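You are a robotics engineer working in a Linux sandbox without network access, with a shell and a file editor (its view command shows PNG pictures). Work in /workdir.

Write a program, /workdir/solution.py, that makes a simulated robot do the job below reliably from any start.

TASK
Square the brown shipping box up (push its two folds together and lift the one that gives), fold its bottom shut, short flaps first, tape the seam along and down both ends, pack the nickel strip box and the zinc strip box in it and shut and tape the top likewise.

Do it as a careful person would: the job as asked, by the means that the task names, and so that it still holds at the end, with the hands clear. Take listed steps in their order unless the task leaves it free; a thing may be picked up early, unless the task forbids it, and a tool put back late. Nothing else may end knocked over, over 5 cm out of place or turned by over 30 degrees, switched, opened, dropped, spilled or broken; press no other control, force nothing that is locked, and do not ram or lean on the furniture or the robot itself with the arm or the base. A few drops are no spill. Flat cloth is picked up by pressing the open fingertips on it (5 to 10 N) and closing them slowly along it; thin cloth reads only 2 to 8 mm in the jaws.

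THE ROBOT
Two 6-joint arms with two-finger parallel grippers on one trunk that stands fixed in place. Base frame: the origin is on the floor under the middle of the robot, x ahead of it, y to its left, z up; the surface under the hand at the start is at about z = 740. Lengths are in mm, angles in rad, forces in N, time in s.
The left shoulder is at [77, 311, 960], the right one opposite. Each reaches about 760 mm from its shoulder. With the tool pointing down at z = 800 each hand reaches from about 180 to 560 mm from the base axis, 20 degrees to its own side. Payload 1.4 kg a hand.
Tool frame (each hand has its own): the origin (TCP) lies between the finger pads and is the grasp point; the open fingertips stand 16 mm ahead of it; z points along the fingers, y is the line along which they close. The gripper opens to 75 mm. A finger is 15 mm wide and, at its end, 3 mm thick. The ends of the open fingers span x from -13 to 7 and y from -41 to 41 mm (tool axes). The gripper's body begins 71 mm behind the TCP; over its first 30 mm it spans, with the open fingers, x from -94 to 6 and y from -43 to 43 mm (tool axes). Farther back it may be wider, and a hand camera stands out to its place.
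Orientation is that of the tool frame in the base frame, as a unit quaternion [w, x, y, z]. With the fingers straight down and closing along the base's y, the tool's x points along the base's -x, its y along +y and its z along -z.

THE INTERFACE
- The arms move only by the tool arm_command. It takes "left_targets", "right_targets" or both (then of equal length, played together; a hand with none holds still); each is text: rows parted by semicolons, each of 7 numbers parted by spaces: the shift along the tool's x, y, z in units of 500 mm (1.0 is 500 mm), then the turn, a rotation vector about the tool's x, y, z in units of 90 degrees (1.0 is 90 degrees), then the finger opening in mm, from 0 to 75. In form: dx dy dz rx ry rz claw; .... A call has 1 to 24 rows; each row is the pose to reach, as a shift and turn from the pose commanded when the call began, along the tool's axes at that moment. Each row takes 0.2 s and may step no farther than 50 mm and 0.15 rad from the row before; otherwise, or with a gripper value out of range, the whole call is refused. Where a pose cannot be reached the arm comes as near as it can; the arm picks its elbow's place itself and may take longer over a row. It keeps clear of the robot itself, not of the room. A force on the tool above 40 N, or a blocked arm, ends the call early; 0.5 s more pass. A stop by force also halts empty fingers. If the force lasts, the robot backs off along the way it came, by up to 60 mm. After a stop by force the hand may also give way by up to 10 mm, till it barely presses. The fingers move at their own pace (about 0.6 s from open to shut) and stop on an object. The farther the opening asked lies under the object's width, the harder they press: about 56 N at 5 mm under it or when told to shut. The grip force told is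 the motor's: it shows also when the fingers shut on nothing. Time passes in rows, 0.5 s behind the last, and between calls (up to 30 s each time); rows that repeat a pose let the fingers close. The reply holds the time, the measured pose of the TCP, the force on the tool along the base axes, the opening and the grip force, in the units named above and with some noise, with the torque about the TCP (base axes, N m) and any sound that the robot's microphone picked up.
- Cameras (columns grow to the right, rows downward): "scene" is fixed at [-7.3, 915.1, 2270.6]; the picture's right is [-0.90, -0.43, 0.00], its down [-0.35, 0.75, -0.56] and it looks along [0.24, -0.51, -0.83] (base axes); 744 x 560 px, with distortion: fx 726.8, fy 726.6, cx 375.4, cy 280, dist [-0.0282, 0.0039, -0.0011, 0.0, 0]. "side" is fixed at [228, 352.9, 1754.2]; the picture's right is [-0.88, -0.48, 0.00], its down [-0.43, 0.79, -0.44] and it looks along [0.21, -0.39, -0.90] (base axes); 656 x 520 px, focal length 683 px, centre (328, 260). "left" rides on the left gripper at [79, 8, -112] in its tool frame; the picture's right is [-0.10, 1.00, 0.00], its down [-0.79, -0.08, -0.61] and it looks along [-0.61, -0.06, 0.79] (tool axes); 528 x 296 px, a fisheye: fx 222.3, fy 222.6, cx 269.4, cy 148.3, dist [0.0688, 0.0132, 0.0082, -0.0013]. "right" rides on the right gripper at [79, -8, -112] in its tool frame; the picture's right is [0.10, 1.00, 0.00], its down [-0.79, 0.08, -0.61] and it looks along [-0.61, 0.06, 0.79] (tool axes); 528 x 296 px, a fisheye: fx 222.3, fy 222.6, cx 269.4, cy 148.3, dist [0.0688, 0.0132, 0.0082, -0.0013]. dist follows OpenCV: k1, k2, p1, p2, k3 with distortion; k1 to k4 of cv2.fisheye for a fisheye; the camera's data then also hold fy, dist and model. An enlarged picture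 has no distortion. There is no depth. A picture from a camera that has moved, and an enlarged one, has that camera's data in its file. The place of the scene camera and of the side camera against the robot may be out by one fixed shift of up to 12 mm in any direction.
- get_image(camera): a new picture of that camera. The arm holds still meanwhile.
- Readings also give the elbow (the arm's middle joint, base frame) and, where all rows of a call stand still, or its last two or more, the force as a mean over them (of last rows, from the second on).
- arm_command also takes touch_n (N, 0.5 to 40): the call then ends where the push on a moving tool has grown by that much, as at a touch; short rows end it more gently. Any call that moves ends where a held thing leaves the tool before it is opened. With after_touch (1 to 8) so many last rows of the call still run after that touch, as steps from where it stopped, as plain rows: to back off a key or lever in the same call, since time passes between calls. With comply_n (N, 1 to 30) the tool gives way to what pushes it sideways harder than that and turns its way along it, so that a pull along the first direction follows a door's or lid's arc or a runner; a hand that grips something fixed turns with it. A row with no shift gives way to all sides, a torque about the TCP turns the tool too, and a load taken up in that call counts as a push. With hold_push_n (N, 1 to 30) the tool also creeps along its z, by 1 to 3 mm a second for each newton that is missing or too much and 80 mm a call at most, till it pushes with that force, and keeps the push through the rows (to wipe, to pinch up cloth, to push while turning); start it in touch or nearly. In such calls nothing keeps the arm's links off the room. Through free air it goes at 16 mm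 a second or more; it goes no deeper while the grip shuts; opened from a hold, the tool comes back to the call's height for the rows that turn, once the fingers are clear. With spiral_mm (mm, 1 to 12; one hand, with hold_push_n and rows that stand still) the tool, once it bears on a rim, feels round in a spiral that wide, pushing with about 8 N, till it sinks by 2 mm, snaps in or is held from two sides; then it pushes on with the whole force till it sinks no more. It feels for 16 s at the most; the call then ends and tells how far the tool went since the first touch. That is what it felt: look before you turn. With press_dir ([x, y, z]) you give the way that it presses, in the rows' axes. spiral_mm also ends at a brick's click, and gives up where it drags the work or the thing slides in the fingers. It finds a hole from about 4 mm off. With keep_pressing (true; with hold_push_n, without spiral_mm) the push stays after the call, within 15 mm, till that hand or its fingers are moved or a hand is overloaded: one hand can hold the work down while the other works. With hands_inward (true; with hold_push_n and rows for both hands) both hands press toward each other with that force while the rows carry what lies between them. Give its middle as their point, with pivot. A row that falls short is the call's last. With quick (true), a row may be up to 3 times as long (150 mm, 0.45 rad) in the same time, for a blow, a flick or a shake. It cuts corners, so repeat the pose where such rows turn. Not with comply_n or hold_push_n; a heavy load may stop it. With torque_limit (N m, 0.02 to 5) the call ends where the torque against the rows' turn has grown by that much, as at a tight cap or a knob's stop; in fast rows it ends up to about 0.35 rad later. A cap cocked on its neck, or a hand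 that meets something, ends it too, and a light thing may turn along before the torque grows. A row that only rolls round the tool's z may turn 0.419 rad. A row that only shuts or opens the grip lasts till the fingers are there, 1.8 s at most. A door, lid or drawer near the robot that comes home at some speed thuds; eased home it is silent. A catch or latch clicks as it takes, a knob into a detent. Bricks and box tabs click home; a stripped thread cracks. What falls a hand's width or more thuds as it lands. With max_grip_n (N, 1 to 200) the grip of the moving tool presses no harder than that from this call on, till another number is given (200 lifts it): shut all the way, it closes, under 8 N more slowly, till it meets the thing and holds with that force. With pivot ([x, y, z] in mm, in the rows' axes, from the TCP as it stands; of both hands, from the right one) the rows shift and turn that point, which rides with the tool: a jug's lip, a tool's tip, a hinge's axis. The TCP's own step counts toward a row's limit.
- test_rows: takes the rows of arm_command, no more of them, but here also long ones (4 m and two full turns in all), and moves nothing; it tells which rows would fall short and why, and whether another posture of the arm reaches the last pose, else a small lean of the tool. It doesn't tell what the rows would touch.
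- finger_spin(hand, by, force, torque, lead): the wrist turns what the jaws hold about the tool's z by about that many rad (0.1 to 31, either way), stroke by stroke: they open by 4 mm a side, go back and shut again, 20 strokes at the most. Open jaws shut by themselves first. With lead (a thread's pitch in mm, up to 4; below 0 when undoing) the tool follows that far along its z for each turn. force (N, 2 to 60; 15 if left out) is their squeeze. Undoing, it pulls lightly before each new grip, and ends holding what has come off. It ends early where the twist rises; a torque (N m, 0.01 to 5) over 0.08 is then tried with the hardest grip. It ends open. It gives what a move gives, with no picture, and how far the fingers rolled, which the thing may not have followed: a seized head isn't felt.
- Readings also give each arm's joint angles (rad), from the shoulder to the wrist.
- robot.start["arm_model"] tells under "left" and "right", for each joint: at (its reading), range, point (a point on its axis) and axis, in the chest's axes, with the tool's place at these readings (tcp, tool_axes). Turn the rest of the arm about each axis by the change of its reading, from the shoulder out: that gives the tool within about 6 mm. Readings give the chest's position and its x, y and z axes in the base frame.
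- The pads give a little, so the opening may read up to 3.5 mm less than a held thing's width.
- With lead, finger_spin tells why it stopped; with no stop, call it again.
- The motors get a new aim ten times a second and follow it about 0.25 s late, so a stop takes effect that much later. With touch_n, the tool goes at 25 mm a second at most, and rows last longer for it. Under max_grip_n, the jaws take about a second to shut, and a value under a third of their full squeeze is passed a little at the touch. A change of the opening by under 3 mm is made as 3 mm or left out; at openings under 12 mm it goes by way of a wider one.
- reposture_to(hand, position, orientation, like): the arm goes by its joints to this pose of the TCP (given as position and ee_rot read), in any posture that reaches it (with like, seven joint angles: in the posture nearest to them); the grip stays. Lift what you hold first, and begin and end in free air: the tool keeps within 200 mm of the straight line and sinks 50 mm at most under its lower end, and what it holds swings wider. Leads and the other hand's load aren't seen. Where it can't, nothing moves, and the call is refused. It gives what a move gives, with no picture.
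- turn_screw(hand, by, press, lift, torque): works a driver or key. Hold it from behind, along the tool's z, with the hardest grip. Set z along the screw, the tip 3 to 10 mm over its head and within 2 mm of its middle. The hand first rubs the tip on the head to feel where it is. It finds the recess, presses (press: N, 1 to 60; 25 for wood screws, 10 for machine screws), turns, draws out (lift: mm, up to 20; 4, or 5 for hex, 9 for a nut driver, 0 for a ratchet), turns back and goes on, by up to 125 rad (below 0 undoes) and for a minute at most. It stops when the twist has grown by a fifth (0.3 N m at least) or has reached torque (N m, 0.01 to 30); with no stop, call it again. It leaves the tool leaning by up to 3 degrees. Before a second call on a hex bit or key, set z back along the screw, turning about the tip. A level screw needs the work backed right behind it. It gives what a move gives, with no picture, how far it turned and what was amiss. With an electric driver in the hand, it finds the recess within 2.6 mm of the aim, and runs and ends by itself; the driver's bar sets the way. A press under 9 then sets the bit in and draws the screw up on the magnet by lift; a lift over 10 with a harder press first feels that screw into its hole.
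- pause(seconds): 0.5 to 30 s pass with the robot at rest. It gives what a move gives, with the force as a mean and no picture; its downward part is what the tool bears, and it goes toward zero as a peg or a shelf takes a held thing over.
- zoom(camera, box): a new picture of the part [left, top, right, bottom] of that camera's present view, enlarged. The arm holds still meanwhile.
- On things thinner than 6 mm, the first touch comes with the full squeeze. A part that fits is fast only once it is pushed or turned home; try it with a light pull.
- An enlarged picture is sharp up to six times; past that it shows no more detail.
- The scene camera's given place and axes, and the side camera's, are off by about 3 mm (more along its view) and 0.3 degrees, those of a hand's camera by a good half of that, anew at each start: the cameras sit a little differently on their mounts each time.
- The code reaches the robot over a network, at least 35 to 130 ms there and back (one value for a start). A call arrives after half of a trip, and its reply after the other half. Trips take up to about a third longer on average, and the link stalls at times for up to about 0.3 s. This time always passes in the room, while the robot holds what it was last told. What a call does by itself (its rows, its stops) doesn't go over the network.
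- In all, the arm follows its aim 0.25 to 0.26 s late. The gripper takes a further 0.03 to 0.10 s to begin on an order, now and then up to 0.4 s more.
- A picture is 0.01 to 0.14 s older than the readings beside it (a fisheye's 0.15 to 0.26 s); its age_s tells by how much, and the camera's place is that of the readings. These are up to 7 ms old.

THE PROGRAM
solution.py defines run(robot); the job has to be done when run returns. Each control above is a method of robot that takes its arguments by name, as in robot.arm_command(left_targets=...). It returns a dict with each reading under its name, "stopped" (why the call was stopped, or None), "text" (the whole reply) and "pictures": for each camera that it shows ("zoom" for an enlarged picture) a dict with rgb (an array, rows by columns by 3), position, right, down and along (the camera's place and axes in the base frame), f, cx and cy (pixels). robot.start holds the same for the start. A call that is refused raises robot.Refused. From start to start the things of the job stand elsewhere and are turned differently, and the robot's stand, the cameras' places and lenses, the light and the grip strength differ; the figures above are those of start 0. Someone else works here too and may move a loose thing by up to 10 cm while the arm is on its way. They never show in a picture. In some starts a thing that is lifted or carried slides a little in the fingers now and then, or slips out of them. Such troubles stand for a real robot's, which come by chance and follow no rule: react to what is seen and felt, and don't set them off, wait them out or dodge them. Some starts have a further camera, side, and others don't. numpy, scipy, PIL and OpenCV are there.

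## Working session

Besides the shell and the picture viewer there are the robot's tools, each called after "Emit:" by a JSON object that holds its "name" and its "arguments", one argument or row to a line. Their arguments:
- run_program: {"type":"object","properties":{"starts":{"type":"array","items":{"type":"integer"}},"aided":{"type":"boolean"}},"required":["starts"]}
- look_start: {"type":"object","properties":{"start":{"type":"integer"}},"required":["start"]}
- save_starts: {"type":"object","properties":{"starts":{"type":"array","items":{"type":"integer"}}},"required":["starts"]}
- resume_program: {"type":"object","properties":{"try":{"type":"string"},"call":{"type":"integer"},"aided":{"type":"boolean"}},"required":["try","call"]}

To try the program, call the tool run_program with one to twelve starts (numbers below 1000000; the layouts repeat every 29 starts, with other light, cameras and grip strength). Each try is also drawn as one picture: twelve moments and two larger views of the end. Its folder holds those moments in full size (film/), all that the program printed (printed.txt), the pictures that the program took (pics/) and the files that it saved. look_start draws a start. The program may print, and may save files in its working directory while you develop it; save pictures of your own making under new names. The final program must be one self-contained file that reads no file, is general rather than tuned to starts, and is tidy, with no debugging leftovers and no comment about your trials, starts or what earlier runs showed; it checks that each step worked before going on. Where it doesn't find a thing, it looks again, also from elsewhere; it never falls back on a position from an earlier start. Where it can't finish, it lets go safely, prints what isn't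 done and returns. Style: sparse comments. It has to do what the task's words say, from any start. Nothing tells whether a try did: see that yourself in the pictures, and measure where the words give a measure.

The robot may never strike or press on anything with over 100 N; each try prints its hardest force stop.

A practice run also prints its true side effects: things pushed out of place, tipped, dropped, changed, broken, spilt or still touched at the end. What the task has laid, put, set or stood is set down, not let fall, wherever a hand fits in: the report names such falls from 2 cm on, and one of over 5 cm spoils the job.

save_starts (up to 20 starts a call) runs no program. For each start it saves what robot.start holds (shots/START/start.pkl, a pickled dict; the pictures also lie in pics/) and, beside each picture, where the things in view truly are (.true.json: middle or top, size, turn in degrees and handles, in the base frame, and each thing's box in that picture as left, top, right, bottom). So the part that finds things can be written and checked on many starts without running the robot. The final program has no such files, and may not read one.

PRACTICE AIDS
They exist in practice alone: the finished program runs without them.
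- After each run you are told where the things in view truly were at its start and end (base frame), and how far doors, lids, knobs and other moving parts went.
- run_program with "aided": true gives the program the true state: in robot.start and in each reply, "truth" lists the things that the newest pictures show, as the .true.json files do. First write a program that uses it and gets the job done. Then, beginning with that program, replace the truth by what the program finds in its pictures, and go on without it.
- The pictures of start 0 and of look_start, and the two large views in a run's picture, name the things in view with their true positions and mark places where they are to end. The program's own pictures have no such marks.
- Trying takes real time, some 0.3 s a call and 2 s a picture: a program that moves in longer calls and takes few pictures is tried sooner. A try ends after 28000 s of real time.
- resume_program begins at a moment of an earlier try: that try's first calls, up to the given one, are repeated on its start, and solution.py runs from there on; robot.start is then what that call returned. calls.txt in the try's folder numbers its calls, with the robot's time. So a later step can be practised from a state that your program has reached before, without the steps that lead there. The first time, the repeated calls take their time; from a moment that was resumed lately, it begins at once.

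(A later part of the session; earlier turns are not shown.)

```bash
cd /workdir && cat > tools/from.sh <<'E'
#!/bin/bash
# logs of the last run from a checkpoint on: checkpoint [exclude pattern] [max]
cd /workdir; n=${RUN:-$(ls -d runs/*/ | sort -V | tail -1 | sed 's#runs/##; s/_.*//')}
for d in $(ls -d runs/${n}_* | sort -V); do echo "== $d"; (if grep -q "CHECKPOINT $1" $d/log.txt; then sed -n "/CHECKPOINT $1/,\$p" $d/log.txt; else tail -${TAIL:-12} $d/log.txt; fi) | grep -vE "${2:-^[0-9]+ (confirm|gun|zinc|nickel) }" | sed 's/\.0\b//g; s/-0\b/0/g' | cut -c1-${W:-170} | head -${3:-70}; done
E
chmod +x tools/from.sh; tools/from.sh "short bottom"
```

```text
== runs/072_start1
CHECKPOINT short bottom 184
191 box (332.8,-40.8,96.2,88.2,1.2,79.5,0.5,77.8) 0.78 310 (1,0.8,0.8)
     T front(259,-43,856) yaw -84 tilt 90 shear 88 B 85/86/0/0 T 0/0/0/2
191 place bottom (387.1,-124.5,6.9,30.1,46.6) -158.7 13.2
191 shift right [1 0 6.9 15] 28.2
207 box (386.2,-126,7.7,87.7,-1.3,78,0.2,78) 0.83 283 (1.7,0.5,1.4)
     T front(376,-52,856) yaw -173 tilt 90 shear 88 B 85/86/-1/0 T 0/0/0/1
207 place bottom (387.1,-124.5,6.9,30.1,46.6) 11.1 13.2
214 long (54.8,-48.4)
216 shut (-3.4,21,0.2) (-3.6,-17.8,0)
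219 held (-70.2,-9.5,-2)
CHECKPOINT long bottom 219
226 at gun (-9.1,0.7,2)
231 down (-4.1,0.2,3.3) (0.3,0.1,0)
241 at gun (-1.4,0.3,-1.3)
CHECKPOINT gun bottom 243
249 roller (130.8,2.9,-38.1) true(127,-1,-38) turn(-1.3,0.2,0.4) box(0,2,0) seen[0.78 0.02 (2.4,0.9,0.2) 2.42]
258 roll -167.7 -1.08 3.9 1.29 true(114,-4,-43) turn(0.9,0.2,0.7) box(0,2,0) seen[0.72 0.05 (2.7,0.2,0.4) 3.1]
267 roll -142.7 4.6 4 2.01 true(116,4,-17) turn(0.3,0.1,1.2) box(0,2,0) seen[0.75 0.01 (3,-1.8,0.4) 3.1]
276 roll -117.8 0.55 5.9 1.35 true(110,2,5) turn(0.8,0.5,0.5) box(0,2,0) seen[0.88 0.08 (0,-2,0.7) 0.33]
285 roll -116.6 0.62 6 2.34 true(111,0,6) turn(0.3,0.2,0.8) box(0,2,0) seen[0.89 0.05 (0,-1.8,0.7) 0.70]
294 roll -52.2 1.71 7.9 0.40 true(51,3,13) turn(0.1,0.1,0.2) box(0,2,0) seen[0.89 0.05 (0,-1.4,0) 1.57]
303 roll -50.1 0.13 8 3.7 true(53,1,14) turn(0.3,0.1,1.5) box(0,2,0) seen[0.88 0.05 (0,-1.2,0.4) 0.39]
312 roll -45.6 0.02 6.1 6 true(51,0,15) turn(1.1,0,1.5) box(0,1,-1) seen[0.91 0.03 (0,0,0.2) 0.62]
321 roll -45.9 0.27 5.9 6 true(51,0,15) turn(1.3,0.2,1.4) box(0,1,-1) seen[0.92 0.03 (0,0.5,0.2) 0.19]
330 roll -45 0.68 6.2 6 true(51,0,15) turn(0.9,0,1.5) box(-1,1,-1) seen[0.91 0.02 (0,0.2,0.1) 0.10]
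339 roll -44.6 0.93 6.3 6 true(52,0,16) turn(1.2,0,1.9) box(-1,1,-1) seen[0.85 0.02 (0,0.4,0) 0.55]
348 roll -44.8 -1.33 5.8 6 true(51,-1,16) turn(1.2,0,1.8) box(1,1,0) seen[0.86 0.02 (0,0.3,0) 0.56]
357 roll -43.5 -3.6 5.7 6 true(49,-4,17) turn(0.4,0.2,2) box(1,0,0) seen[0.87 0.02 (0,0.1,0) 0.04]
366 roll -42.8 -3.1 5.9 6 true(46,-3,15) turn(0.3,0.2,1.4) box(1,0,0) seen[0.86 0.00 (0,0,0) 0.00]
375 roll -43.6 -3.8 5.4 6 true(48,-4,16) turn(0.2,0.1,1.6) box(0,0,0) seen[0.82 0.00 (0,0,0) 0.00]
384 roll -43.2 -3.5 5.8 6 true(46,-5,15) turn(0.3,0.3,0.9) box(1,1,0) seen[0.83 0.00 (0,0,0) 0.00]
393 roll -43.2 -4.2 5.3 6 true(47,-5,16) turn(0.1,0.1,1.5) box(1,1,0) seen[0.82 0.00 (0,0,0) 0.00]
402 roll -43 -4 5.7 6 true(47,-5,16) turn(0.3,0.1,1.5) box(1,1,-1) seen[0.81 0.00 (0,0,0) 0.00]
411 roll -43 -4.1 5.1 6 true(47,-5,16) turn(0.4,0.3,1.4) box(1,1,-1) seen[0.81 0.00 (0,0,0) 0.00]
420 roll -41.3 -7 5.7 6 true(44,-6,16) turn(0,0.2,1.2) box(1,1,-1) seen[0.77 0.00 (0,0,0) 0.00]
429 roll -41.3 -6.5 5.7 6 true(46,-6,16) turn(0.7,0.1,1.6) box(2,1,-1) seen[0.71 0.00 (0,0,0) 0.00]
440 roll 95.2 0.73 8 0.14 true(-93,-2,15) turn(0.2,0.8,2.3) box(3,2,0) seen[0.70 0.01 (2.1,1.1,-1.5) 6.5]
449 roll 73.2 -8.1 0.13 0.50 true(-78,-5,27) turn(0.2,0.1,1.5) box(4,1,0) seen[0.71 0.03 (4.4,-1.5,0.2) 6]
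  ! slack -2 right (267,-138,898) (-18,-49,150,88,18,23)
458 roll 83.1 -6.7 5.9 0.50 true(-87,-5,22) turn(0.5,0.3,1.6) box(4,2,0) seen[0.74 0.07 (6.8,-2.1,0.4) 9.1]
  ! slack -6 right (270,-139,906) (-19,-45,147,88,19,17)
467 roll 70.5 -20.8 -2.58 0.50 true(-76,-20,29) turn(0.9,0.4,1.2) box(3,1,0) seen[0.75 0.02 (-3.7,-1.9,2.9) 12.4]
  ! slack -4 right (270,-139,899) (-19,-45,149,88,19,18)
476 roll 78.8 -10.7 1.21 0.50 true(-83,-10,27) turn(0.8,0.6,1.6) box(3,1,0) seen[0.72 0.03 (-1.5,0.5,0.7) 3.4]
478 ** snap 
478 cut 40 (-60.1,-22.4,22.4) ipripripripripripripripripsnap
  ! slack -30 right (245,-148,974) (-19,-35,123,88,25,16)
TROUBLE tape bottom the tape does not reach down the near end T front(370,-45,856) yaw -167 tilt 90 shear 88 B 90/90/90/90 T 0/0/1/0
CHECKPOINT fail 481
== runs/072_start26
CHECKPOINT short bottom 153
160 box (303.1,-57.1,85.1,88.3,0,78,1.5,77.2) 0.82 310 (1.7,0.5,0.8)
     T front(231,-48,856) yaw -95 tilt 90 shear 88 B 86/86/0/0 T 0/0/0/2
160 place bottom (413,-167.4,-1.6,30.2,46.2) -126.4 13.3
160 shift right [1 0 -1.59 15] 26.1
176 box (414.5,-171,0.9,87.6,0.9,77.7,1.6,78) 0.82 293 (1.1,0.7,1.3)
     T front(417,-97,856) yaw 179 tilt 90 shear 88 B 86/86/-1/0 T 0/0/0/1
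176 place bottom (413,-167.4,-1.6,30.2,46.2) 17.3 13.3
183 long (50.7,-51.2)
185 shut (-3.8,18.7,-2.4) (-3,-19.5,0)
188 held (-74.3,-10.7,-4.1)
CHECKPOINT long bottom 188
195 at gun (0.6,-4,1.5)
CHECKPOINT gun bottom 197
203 roller (126,1.8,-40) true(123,-2,-42) turn(1.2,0.3,0) box(3,3,0) seen[0.89 0.20 (4.5,0.3,0.6) 5.2]
212 roll -166.1 6.1 2.46 1.57 true(115,1,-41) turn(0.1,0.3,1) box(4,3,0) seen[0.88 0.23 (4.9,0.6,0.6) 5.7]
221 roll -135.2 4.9 3.5 1.70 true(115,1,-11) turn(0.1,0.3,0.6) box(1,2,0) seen[0.81 0.21 (5.1,0.7,0.2) 5.6]
230 roll -113.9 -1.93 7.1 2.30 true(110,-8,8) turn(0.8,0.1,1.2) box(3,2,1) seen[0.90 0.11 (2.5,0.4,0.1) 2.58]
239 roll -46.2 0.44 8 0.94 true(44,-3,13) turn(0.9,0.3,0.1) box(3,2,1) seen[0.90 0.04 (0.7,0.7,0.6) 1.66]
248 roll -41.9 -1.67 7.8 4.2 true(43,-4,14) turn(0.4,0.1,0.8) box(3,2,1) seen[0.90 0.09 (1.9,1.1,1) 3.3]
257 roll -39.2 -2.39 7.5 6 true(45,-4,15) turn(0.3,0,1.9) box(3,1,1) seen[0.91 0.11 (2,1.2,0.9) 3.1]
266 roll -38.4 -4.1 6.5 6 true(42,-6,15) turn(0.7,0.2,1.2) box(2,1,1) seen[0.87 0.12 (2,1.3,1) 3.6]
275 roll -36.6 -5 7.1 6 true(40,-6,15) turn(0.6,0.1,1) box(2,0,0) seen[0.88 0.12 (1.7,1.2,0.9) 2.98]
284 roll -36.8 -5.8 6.6 6 true(41,-6,15) turn(0.9,0.1,1.5) box(2,0,0) seen[0.85 0.19 (1.4,0.9,0.7) 3.4]
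293 roll -36.6 -5.9 6.3 6 true(41,-8,15) turn(0.5,0.1,1.6) box(2,1,1) seen[0.86 0.20 (1.7,1.2,1) 4]
302 roll -36 -5.4 6.7 6 true(40,-8,15) turn(0.9,0.1,1.5) box(2,1,1) seen[0.85 0.19 (1.9,1.4,1.2) 4.4]
311 roll -36.2 -5.9 5.9 6 true(41,-10,15) turn(0.2,0.4,1.5) box(2,1,0) seen[0.86 0.19 (1.5,1.1,0.9) 3.9]
320 roll -36.5 -6.5 6.6 6 true(40,-10,15) turn(0.2,0.3,1.3) box(2,1,0) seen[0.86 0.20 (1.7,1.2,1.1) 3.8]
329 roll -36.5 -6.5 7.3 6 true(40,-10,15) turn(0.2,0.3,1.4) box(2,1,0) seen[0.89 0.20 (1.7,1.2,1) 4]
338 roll -36.2 -6.5 6.9 6 true(40,-10,15) turn(0.2,0.3,1.4) box(2,1,0) seen[0.86 0.20 (1.8,1.3,1.1) 4.2]
347 roll -36 -5.7 6.9 6 true(40,-10,15) turn(0.1,0.4,1.4) box(2,1,1) seen[0.85 0.20 (1.9,1.4,1.2) 4.4]
356 roll -36 -5.7 6.3 6 true(41,-10,15) turn(0.1,0.4,1.7) box(2,1,1) seen[0.89 0.20 (1.9,1.4,1.2) 4.2]
365 roll -36.4 -6.2 6.5 6 true(41,-10,15) turn(0.1,0.3,1.7) box(2,1,1) seen[0.92 0.20 (2,1.4,1.3) 4.5]
374 roll -36.3 -6.1 6.2 6 true(41,-10,15) turn(0.1,0.3,1.7) box(2,1,1) seen[0.89 0.20 (2.1,1.5,1.4) 4.7]
383 roll -36.4 -6.2 6.2 6 true(42,-10,16) turn(0.2,0.3,2.1) box(3,1,1) seen[0.94 0.20 (2,1.5,1.3) 4.6]
392 roll -36.5 -6.2 6.2 6 true(42,-10,16) turn(0.2,0.3,2.1) box(3,1,1) seen[0.94 0.20 (2,1.5,1.3) 4.5]
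401 roll -35.9 -6.6 6.4 6 true(40,-8,15) turn(1,0,1.7) box(3,1,1) seen[0.93 0.20 (1.9,1.4,1.2) 4.1]
410 roll -35.6 -6.2 7.1 6 true(42,-8,16) turn(1,0,2.1) box(3,1,1) seen[0.93 0.19 (1.7,1.2,1.1) 3.8]
419 roll -35.8 -7.1 7.3 6 true(42,-8,16) turn(0.9,0.2,2.1) box(3,1,1) seen[0.94 0.20 (1.5,1.1,0.9) 3.4]
428 roll -35.2 -6.7 7.6 6 true(41,-10,16) turn(0.5,0,2.3) box(3,1,1) seen[0.94 0.20 (1.6,1.2,1.1) 4]
430 cut 40 (53.6,-19.9,21) ripripripripriprip
431 cut 44 (58.9,-18.2,23.6) ripripripripriprip
432 cut 48 (61.3,-19.4,22.2) ripripripripriprip
433 cut 52 (63.2,-18,22) ripripripripriprip
434 cut 56 (63.5,-18.1,20.2) ripripripripriprip
435 cut 60 (66.1,-16.8,20.1) ripripripripriprip
436 cut 64 (65.6,-15.8,18.4) ripripripripriprip
437 cut 68 (67.5,-16.4,17.7) ripripripripriprip
439 ** snap 
TROUBLE tape bottom the tape does not reach down the near end T front(414,-87,856) yaw 179 tilt 90 shear 88 B 90/90/90/90 T 0/0/2/0
CHECKPOINT fail 440
```

```bash
cd /workdir; ls; wc -l src/*.py dev/dbg.py; cat tools/mk.sh tools/l.sh tools/from.sh; cat solution.py
```

```text
dev
old
pics
runs
shots
solution.py
src
start0
tools
view
  119 src/a_geo.py
  303 src/b_arm.py
  222 src/c_see.py
   68 src/d_things.py
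  165 src/e_look.py
  142 src/f_moves.py
   86 src/g_plan.py
  485 src/h_job.py
  105 dev/dbg.py
 1695 total
#!/bin/bash
cd /workdir; cat src/*.py > dev/prog.py
#!/bin/bash
# logs of the last run (all starts): [grep pattern] [max lines per start] [skip]
cd /workdir; n=${RUN:-$(ls -d runs/*/ | sort -V | tail -1 | sed 's#runs/##; s/_.*//')}
for d in $(ls -d runs/${n}_* | sort -V); do echo "== $d"; grep -E "${1:-.}" $d/log.txt | tail -n +${3:-1} | sed 's/\.0\b//g; s/-0\b/0/g' | cut -c1-${W:-200} | head -${2:-40}; done
#!/bin/bash
# logs of the last run from a checkpoint on: checkpoint [exclude pattern] [max]
cd /workdir; n=${RUN:-$(ls -d runs/*/ | sort -V | tail -1 | sed 's#runs/##; s/_.*//')}
for d in $(ls -d runs/${n}_* | sort -V); do echo "== $d"; (if grep -q "CHECKPOINT $1" $d/log.txt; then sed -n "/CHECKPOINT $1/,\$p" $d/log.txt; else tail -${TAIL:-12} $d/log.txt; fi) | grep -vE "${2:-^[0-9]+ (confirm|gun|zinc|nickel) }" | sed 's/\.0\b//g; s/-0\b/0/g' | cut -c1-${W:-170} | head -${3:-70}; done
import sys;sys.path.insert(0,'/workdir/dev')
from dbg import *
def run(robot): go(robot)
```

```bash
cd /workdir; cat src/a_geo.py src/b_arm.py
```

```text
"""Squares a flat shipping box, shuts and tapes its bottom, packs it, shuts and tapes its top."""
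from functools import partial
from itertools import product

import cv2
import numpy as np
from scipy.optimize import minimize

X, Y, Z = np.eye(3)
DOWN = np.diag([-1.0, 1.0, -1.0])
TABLE = 740.0
rad, deg, norm = np.radians, np.degrees, np.linalg.norm


class Trouble(Exception):
    """A step did not have its effect."""


# ---------------------------------------------------------------- geometry

def vec(*values):
    return np.array(values, float)


def unit(v):
    return v / norm(v)


def cross(a, b):
    return np.array([a[1] * b[2] - a[2] * b[1], a[2] * b[0] - a[0] * b[2], a[0] * b[1] - a[1] * b[0]])


def sin(degrees):
    return np.sin(rad(degrees))


def cos(degrees):
    return np.cos(rad(degrees))


def wrap(degrees, period=360):
    return (degrees + period / 2) % period - period / 2


def heading(v):
    return deg(np.arctan2(v[1], v[0]))


def rot(w):
    return cv2.Rodrigues(np.asarray(w, float))[0]


def rotvec(R):
    return cv2.Rodrigues(np.ascontiguousarray(R))[0].ravel()


def Rx(degrees):
    return rot(X * rad(degrees))


def Ry(degrees):
    return rot(Y * rad(degrees))


def Rz(degrees):
    return rot(Z * rad(degrees))


def from_quaternion(q):
    return rot(unit(vec(*q[1:]) + 1e-12) * 2 * np.arctan2(norm(q[1:]), q[0]))


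def to_quaternion(R):
    w = rotvec(R) + 1e-12
    return np.r_[np.cos(norm(w) / 2), np.sin(norm(w) / 2) * unit(w)]


def aim(z, x_hint):
    z = unit(z)
    x = unit(x_hint - z * (x_hint @ z))
    return np.c_[x, cross(z, x), z]


def turn_about(axis, a, b):
    return np.arctan2(axis @ cross(a, b), a @ b - (a @ axis) * (b @ axis))


def block(centre, half, R=np.eye(3)):
    """A cuboid as four rows: its centre and its three half edges."""
    return np.vstack([centre, (R * half).T])


def placed(blocks, R, p):
    blocks = np.asarray(blocks) @ R.T
    blocks[:, 0] += p
    return blocks


def corners(blocks):
    signs = np.array([(1, *s) for s in product((-1, 0, 1), repeat=3)], float)
    return (signs @ np.asarray(blocks)).reshape(-1, 3)


def distance(points, blocks):
    """Signed distance from each point to the nearest block."""
    half = norm(blocks[:, 1:], axis=2)
    local = (points[None] - blocks[:, :1]) @ (blocks[:, 1:] / half[..., None]).transpose(0, 2, 1)
    over = np.abs(local) - half[:, None]
    return (norm(np.maximum(over, 0), axis=2) + np.minimum(over.max(2), 0)).min(0)


def hits(origin, rays, blocks):
    inverse = np.linalg.inv(blocks[:, 1:])
    start = (origin - blocks[:, :1]) @ inverse
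    step = rays @ inverse + 1e-12
    a, b = (-1 - start) / step, (1 - start) / step
    return (np.maximum(np.minimum(a, b).max(2), 0) < np.maximum(a, b).min(2)).any(0)


# ---------------------------------------------------------------- arms

JOINTS = [0, 1, 3, 4, 5, 6]
STIFFNESS = vec(80, 80, 80, 10, 10, 10)
FRICTION = rad(vec(0.35, 1.2, 1.2, 1.0, 0.9, 0.9))
TIP = vec(0, 0, 15)


class Chain:
    def __init__(self, model, chest):
        self.home = vec(*model["at"])[JOINTS]
        self.low, self.high = np.array(model["range"])[JOINTS].T
        self.axes = np.array([unit(vec(*model["axis"][i])) for i in JOINTS])
        self.points = np.array(model["point"])[JOINTS] + chest
        self.p = vec(*model["tcp"]) + chest
        self.R = aim(vec(*model["tool_axes"][2]), vec(*model["tool_axes"][0]))
        self.wrist = self.points[5] + self.axes[5] * ((self.points[4] - self.points[5]) @ self.axes[5])

    def links(self, q):
        R, t, axes, points = np.eye(3), np.zeros(3), [], []
        for axis, point, angle in zip(self.axes, self.points, q - self.home):
            axes.append(R @ axis)
            points.append(R @ point + t)
            R = R @ rot(axis * angle)
            t = points[-1] - R @ point
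        return R @ self.p + t, R @ self.R, np.array(axes), np.array(points)

    def pose(self, q):
        return self.links(q)[:2]

    def solve(self, p, R):
        """Joint angles for a pose, and how many degrees they keep from the nearest limit."""
        A, P, R = self.axes, self.points, R @ self.R.T
        wrist = p + R @ (self.wrist - self.p) - P[0]
        base = turn_about(A[0], self.wrist - P[0], wrist)
        back = rot(-base * A[0])
        wrist, R = back @ wrist + P[0], back @ R
        side = np.arccos(np.clip(R @ A[5] @ A[1], -1, 1)) - np.arccos(A[5] @ A[1])
        side *= np.sign(A[4] @ cross(A[1], A[5]))
        pitch = turn_about(A[1], rot(side * A[4]) @ A[5], R @ A[5])
        roll = turn_about(A[5], self.R[:, 0], rot(-side * A[4]) @ rot(-pitch * A[1]) @ R @ self.R[:, 0])
        span = wrist - rot(pitch * A[1]) @ (self.wrist - P[3]) - P[1]
        upper, fore = P[2] - P[1], P[3] - P[2]
        bend = (span @ span - upper @ upper - fore @ fore) / (2 * norm(upper) * norm(fore))
        elbow = np.arccos(np.clip(bend, -1, 0.985)) - turn_about(A[1], upper, fore)
        shoulder = turn_about(A[1], upper + rot(elbow * A[1]) @ fore, span)
        q = self.home + [base, shoulder, elbow, pitch - shoulder - elbow, side, roll]
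        q = rad(wrap(deg(q - (self.low + self.high) / 2))) + (self.low + self.high) / 2
        slack = min(deg(np.minimum(q - self.low, self.high - q).min()), (0.96 - bend) * 60)
        return np.clip(q, self.low, self.high), slack


class Goal:
    """Where the tool point `at` is to be, and the force that it is to exert there."""

    def __init__(self, p, R, gap=None, force=(0, 0, 0), at=TIP):
        self.p, self.R, self.gap, self.force, self.at = vec(*p), R, gap, vec(*force), vec(*at)

    @property
    def tcp(self):
        return self.p - self.R @ self.at

    def but(self, shift=0, **changes):
        goal = Goal(**{**vars(self), **changes})
        goal.p = goal.p + shift
        return goal


def hand_parts(gap):
    """Convex pieces of a hand in its tool frame: two fingers, palm, camera and wrist."""
    finger = ((6, 15, 3), (-8, 15, 3), (6, -10, 11), (-32, -10, 11), (6, -32, 19), (-55, -32, 19), (-95, -52, 20),
              (6, -55, 24), (6, -20, 0), (-45, -20, 0), (6, -55, 0))
    wide = max(43, gap / 2 + 25)
    parts = [[(x, k * (gap / 2 + width), z) for x, z, width in finger] for k in (-1, 1)]
    parts += [list(product((-95, -45, 6), (-wide, 0, wide), (-56, -90))), list(product((35, 65, 100), (-22, 22), (-100, -138)))]
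    parts += [[(-44 + 40 * cos(a), 40 * sin(a), z) for a in range(0, 360, 60) for z in (-110, -160, -205)]]
    return [np.array(part, float) for part in parts]


class Arm:
    """One arm. `error` holds its joint offsets and base shift; poses and goals are corrected by it."""

    def __init__(self, name, reply):
        self.name, self.side = name, 1 if name == "left" else -1
        self.chain = Chain(reply["arm_model"][name], vec(*reply["chest position"]))
        self.error = np.zeros(9)
        self.unload()
        self.read(reply)
        self.resync()
        self.sent, self.adrift = self.chain.pose(self.joints), True

    def unload(self):
        self.mass, self.mass_at, self.held = 0.0, np.zeros(3), np.zeros((0, 3))

    def read(self, reply):
        self.joints = vec(*reply[self.name + "_joint angles"])[JOINTS]
        self.gap = reply[self.name + "_finger_gap"]

    def resync(self):
        gap = self.goal.gap if hasattr(self, "goal") else 75
        self.q, self.lead = self.joints + self.error[:6], np.zeros(6)
        self.goal = Goal(self.point(), self.pose()[1], gap)

    def pose(self, q=None):
        p, R = self.chain.pose(self.joints + self.error[:6] if q is None else q)
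        return p + self.error[6:], R

    def point(self, at=TIP):
        p, R = self.pose()
        return p + R @ at

    def lag(self):
        return self.point(self.goal.at) - self.goal.p

    def solve(self, goal):
        return self.chain.solve(goal.tcp - self.error[6:], goal.R)

    def parts(self, q, gap):
        p, R, _, joints = self.chain.links(q)
        limbs = [np.array([a + (b - a) * t + 40 * d for t in (0, 0.3, 0.6, 1) for d in (X, Y, Z, -Y, -Z)])
                 for a, b in (joints[[3, 2]], joints[[2, 1]])]
        return [part + self.error[6:] for part in [h @ R.T + p for h in hand_parts(gap) + [self.held]] + limbs]

    def body(self, q, gap):
        return np.vstack(self.parts(q, gap)[:-1])

    def command(self, goal):
        """The pose to send so that the soft joints come to rest at the goal."""
        q = self.solve(goal)[0]
        self.lead = np.clip(self.lead + (q - self.q) / 0.004, -1, 1)
        self.q, self.goal = q, goal
        p, R, axes, points = self.chain.links(q)
        torque = np.cross(axes, p + R @ goal.at - points) @ goal.force
        torque += np.cross(axes, p + R @ self.mass_at - points) @ Z * 9.81 * self.mass
        q = q - self.error[:6] + self.lead * FRICTION + torque / 1000 / STIFFNESS
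        return self.chain.pose(np.clip(q, self.chain.low + 0.005, self.chain.high - 0.005))

    def push(self):
        """The force at the tool point, from how far it is held off its goal."""
        p, R, axes, points = self.chain.links(self.q)
        J = np.cross(axes, p + R @ self.goal.at - points)
        return self.goal.force - np.linalg.solve(J.T @ (J / STIFFNESS[:, None]) / 1000, self.lag())


def between(p0, R0, p1, R1, t):
    return p0 + (p1 - p0) * t, rot(rotvec(R1 @ R0.T) * t) @ R0


def pieces(*ratios):
    return max(1, int(np.ceil(max(ratios) - 1e-6)))


def worst(margins):
    return -4 * np.log(np.exp(-np.clip(np.hstack(margins), -1000, 45) / 4).sum())


def best_of(options, margins):
    return max(options, key=lambda option: worst(margins(option)))


def optimum(options, steps, margins):
    """The best that a local search finds from the three best options."""
    def cost(x):
        return -worst(margins(vec(*x)))

    results = [minimize(cost, x, method="Nelder-Mead", options={"maxfev": 120, "initial_simplex": np.vstack([x, x + np.diag(steps)])})
               for x in sorted(options, key=cost)[:3]]
    return min(results, key=lambda result: result.fun).x


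class Arms:
    def __init__(self, robot):
        self.robot = robot
        self.left, self.right = Arm("left", robot.start), Arm("right", robot.start)
        self.both = (self.left, self.right)
        self.sounds = ""
        self.obstacles = {"shelf": [block((20, 0, 868), (140, 480, 28)), block((0, 0, 1200), (45, 45, 310))],
                          "table": [block((400, 0, TABLE - 100), (900, 1200, 100))]}

    def call(self, control, **arguments):
        reply = getattr(self.robot, control)(**arguments)
        if "left_position" in reply:
            for arm in self.both:
                arm.read(reply)
        self.sounds += str(reply.get("heard") or "")
        return reply

    def wait(self, seconds):
        for _ in range(pieces(seconds / 30)):
            self.call("pause", seconds=seconds / pieces(seconds / 30))

    def move(self, paths, step=30, turn=0.1, hold=1):
        """Leads each arm's tool through its goals, in step with the other."""
        paths = {arm: [path] if isinstance(path, Goal) else path for arm, path in paths.items()}
        rows = {arm: [] for arm in paths}
        for i in range(max(map(len, paths.values()))):
            legs = {}
            for arm, path in paths.items():
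                b, a = path[min(i, len(path) - 1)], arm.goal
                legs[arm] = a.but(p=a.tcp + a.R @ b.at), b.but(gap=a.gap if b.gap is None else b.gap)
            n = max(pieces(norm(b.p - a.p) / step, norm(rotvec(b.R @ a.R.T)) / turn, norm(b.force - a.force) / 2.5)
                    for a, b in legs.values())
            for t in np.arange(1, n + 1) / n:
                poses = {}
                for arm, (a, b) in legs.items():
                    goal = Goal(*between(a.p, a.R, b.p, b.R, t), b.gap, a.force + (b.force - a.force) * t, b.at)
                    poses[arm] = (*(rows[arm][-1][:2] if rows[arm] else arm.sent), *arm.command(goal))
                m = max(pieces(norm(p1 - p0) / 48, norm(rotvec(R1 @ R0.T)) / 0.145) for p0, R0, p1, R1 in poses.values())
                for arm in paths:
                    rows[arm] += [(*between(*poses[arm], (j + 1) / m), arm.goal.gap) for j in range(m)]
        self.send({arm: r + r[-1:] * hold for arm, r in rows.items()})

    def send(self, rows):
        count = max(map(len, rows.values()))
        size = pieces(count / pieces(count / 24))
        for i in range(0, count, size):
            targets = {}
            for arm, part in rows.items():
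                p0, R0 = arm.sent
                lines = [np.r_[R0.T @ (p - p0) / 500, rotvec(R0.T @ R) / (np.pi / 2), gap] for p, R, gap in part[i:i + size]]
                targets[arm.name + "_targets"] = "; ".join(" ".join("%.5f" % v for v in line) for line in lines)
                arm.sent = part[i:i + size][-1][:2]
            reply = self.call("arm_command", **targets)
            for arm in rows:
                arm.adrift |= any(key.startswith(arm.name) and "reach" in key for key in reply)
                if reply["stopped"]:
                    arm.sent, arm.adrift = arm.chain.pose(arm.joints), True
                    arm.resync()
            if reply["stopped"]:
                raise Trouble("a move was stopped: %s" % reply["stopped"])

    def firm_up(self, *arms):
        """Adds the level force that the tools lack to stand at their goals."""
        self.move({arm: arm.goal.but(force=np.r_[np.clip(arm.push()[:2], -6, 6), arm.goal.force[2]]) for arm in arms}, hold=2)

    def grip(self, arm, gap):
        self.move({arm: arm.goal.but(gap=gap)}, hold=4)

    def anchor(self, arm):
        """Makes the commanded pose exactly known; for use in free air."""
        p, R = arm.chain.pose(arm.joints)
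        try:
            self.call("reposture_to", hand=arm.name, position=p.tolist(), orientation=to_quaternion(R).tolist(),
                      like=np.insert(arm.joints, 2, 0).tolist())
        except self.robot.Refused:
            return
        arm.resync()
        arm.sent, arm.adrift = (p, R), False

    def clearance(self, arm, postures, gap=None, ignore=()):
        gap = max(arm.gap, arm.goal.gap) if gap is None else gap
        points = np.vstack([arm.body(q, gap) for q in postures])
        room = distance(points, np.vstack([b for name, b in self.obstacles.items() if name not in ignore]))
        if "arm" not in ignore:
            other = self.right if arm is self.left else self.left
            room = np.minimum(room, norm(points[:, None] - other.body(other.q, other.gap), axis=2).min(1) - 30)
        return room.reshape(len(postures), -1).min(1)

    def margins(self, arm, goals, ignore=(), held=None):
        """How far the goals keep from joint limits and from obstacles, both in about millimetres."""
        postures, slacks = zip(*map(arm.solve, goals))
        before, arm.held = arm.held, arm.held if held is None else held
        room = self.clearance(arm, postures, max(goal.gap or 0 for goal in goals), ignore)
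        arm.held = before
        return np.r_[2 * np.array(slacks), room]

    def home(self, arm):
        return Goal((290, 330 * arm.side, 1000), Ry(-15) @ DOWN)

    def travel(self, arm, goal, hold=1):
        """Goes to a goal by the joints, over or round what is in the way."""
        def detours(g):
            away = unit(arm.chain.points[0] * (1, 1, 0) - g.p * (1, 1, 0))
            shifts = (70 * Z, -70 * g.R[:, 2], 150 * Z + 30 * away, 60 * Z + 90 * away, 230 * Z + 70 * away)
            return [[]] + [[q] for q, slack in (arm.solve(g.but(s)) for s in shifts) if slack > -12]

        def steps(route):
            return [a + (b - a) * t for a, b in zip(route, route[1:])
                    for n in [pieces(np.abs(b - a).max() / 0.09)] for t in np.arange(1, n + 1) / n]

        if arm.adrift:
            self.anchor(arm)
        end, home = arm.solve(goal)[0], arm.solve(self.home(arm))[0]
        gap = max(arm.gap, arm.goal.gap if goal.gap is None else goal.gap)
        routes = [[arm.q, *a, *m, *b, end] for m in ([], [home]) for a in detours(arm.goal) for b in detours(goal)]
        routes.sort(key=lambda route: np.abs(np.diff(route, axis=0)).max(1).sum() + 0.05 * len(route))
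        near = np.minimum(self.clearance(arm, [arm.q, end], gap), 25) - 2
        best, best_room = None, -np.inf
        for path in map(steps, routes):
            rise = 3 * np.arange(len(path))
            room = (self.clearance(arm, path, gap) - np.minimum(22, np.minimum(near[0] + rise, near[1] + rise[::-1]))).min()
            if room > best_room:
                best, best_room = path, room
            if room >= 0:
                break
        way = [Goal(*arm.pose(q), goal.gap, at=(0, 0, 0)) for q in best[:-1]]
        self.move({arm: way + [goal]}, step=48, turn=0.145, hold=hold)

    def park(self, *arms):
        for arm in arms or self.both:
            self.travel(arm, self.home(arm))
```

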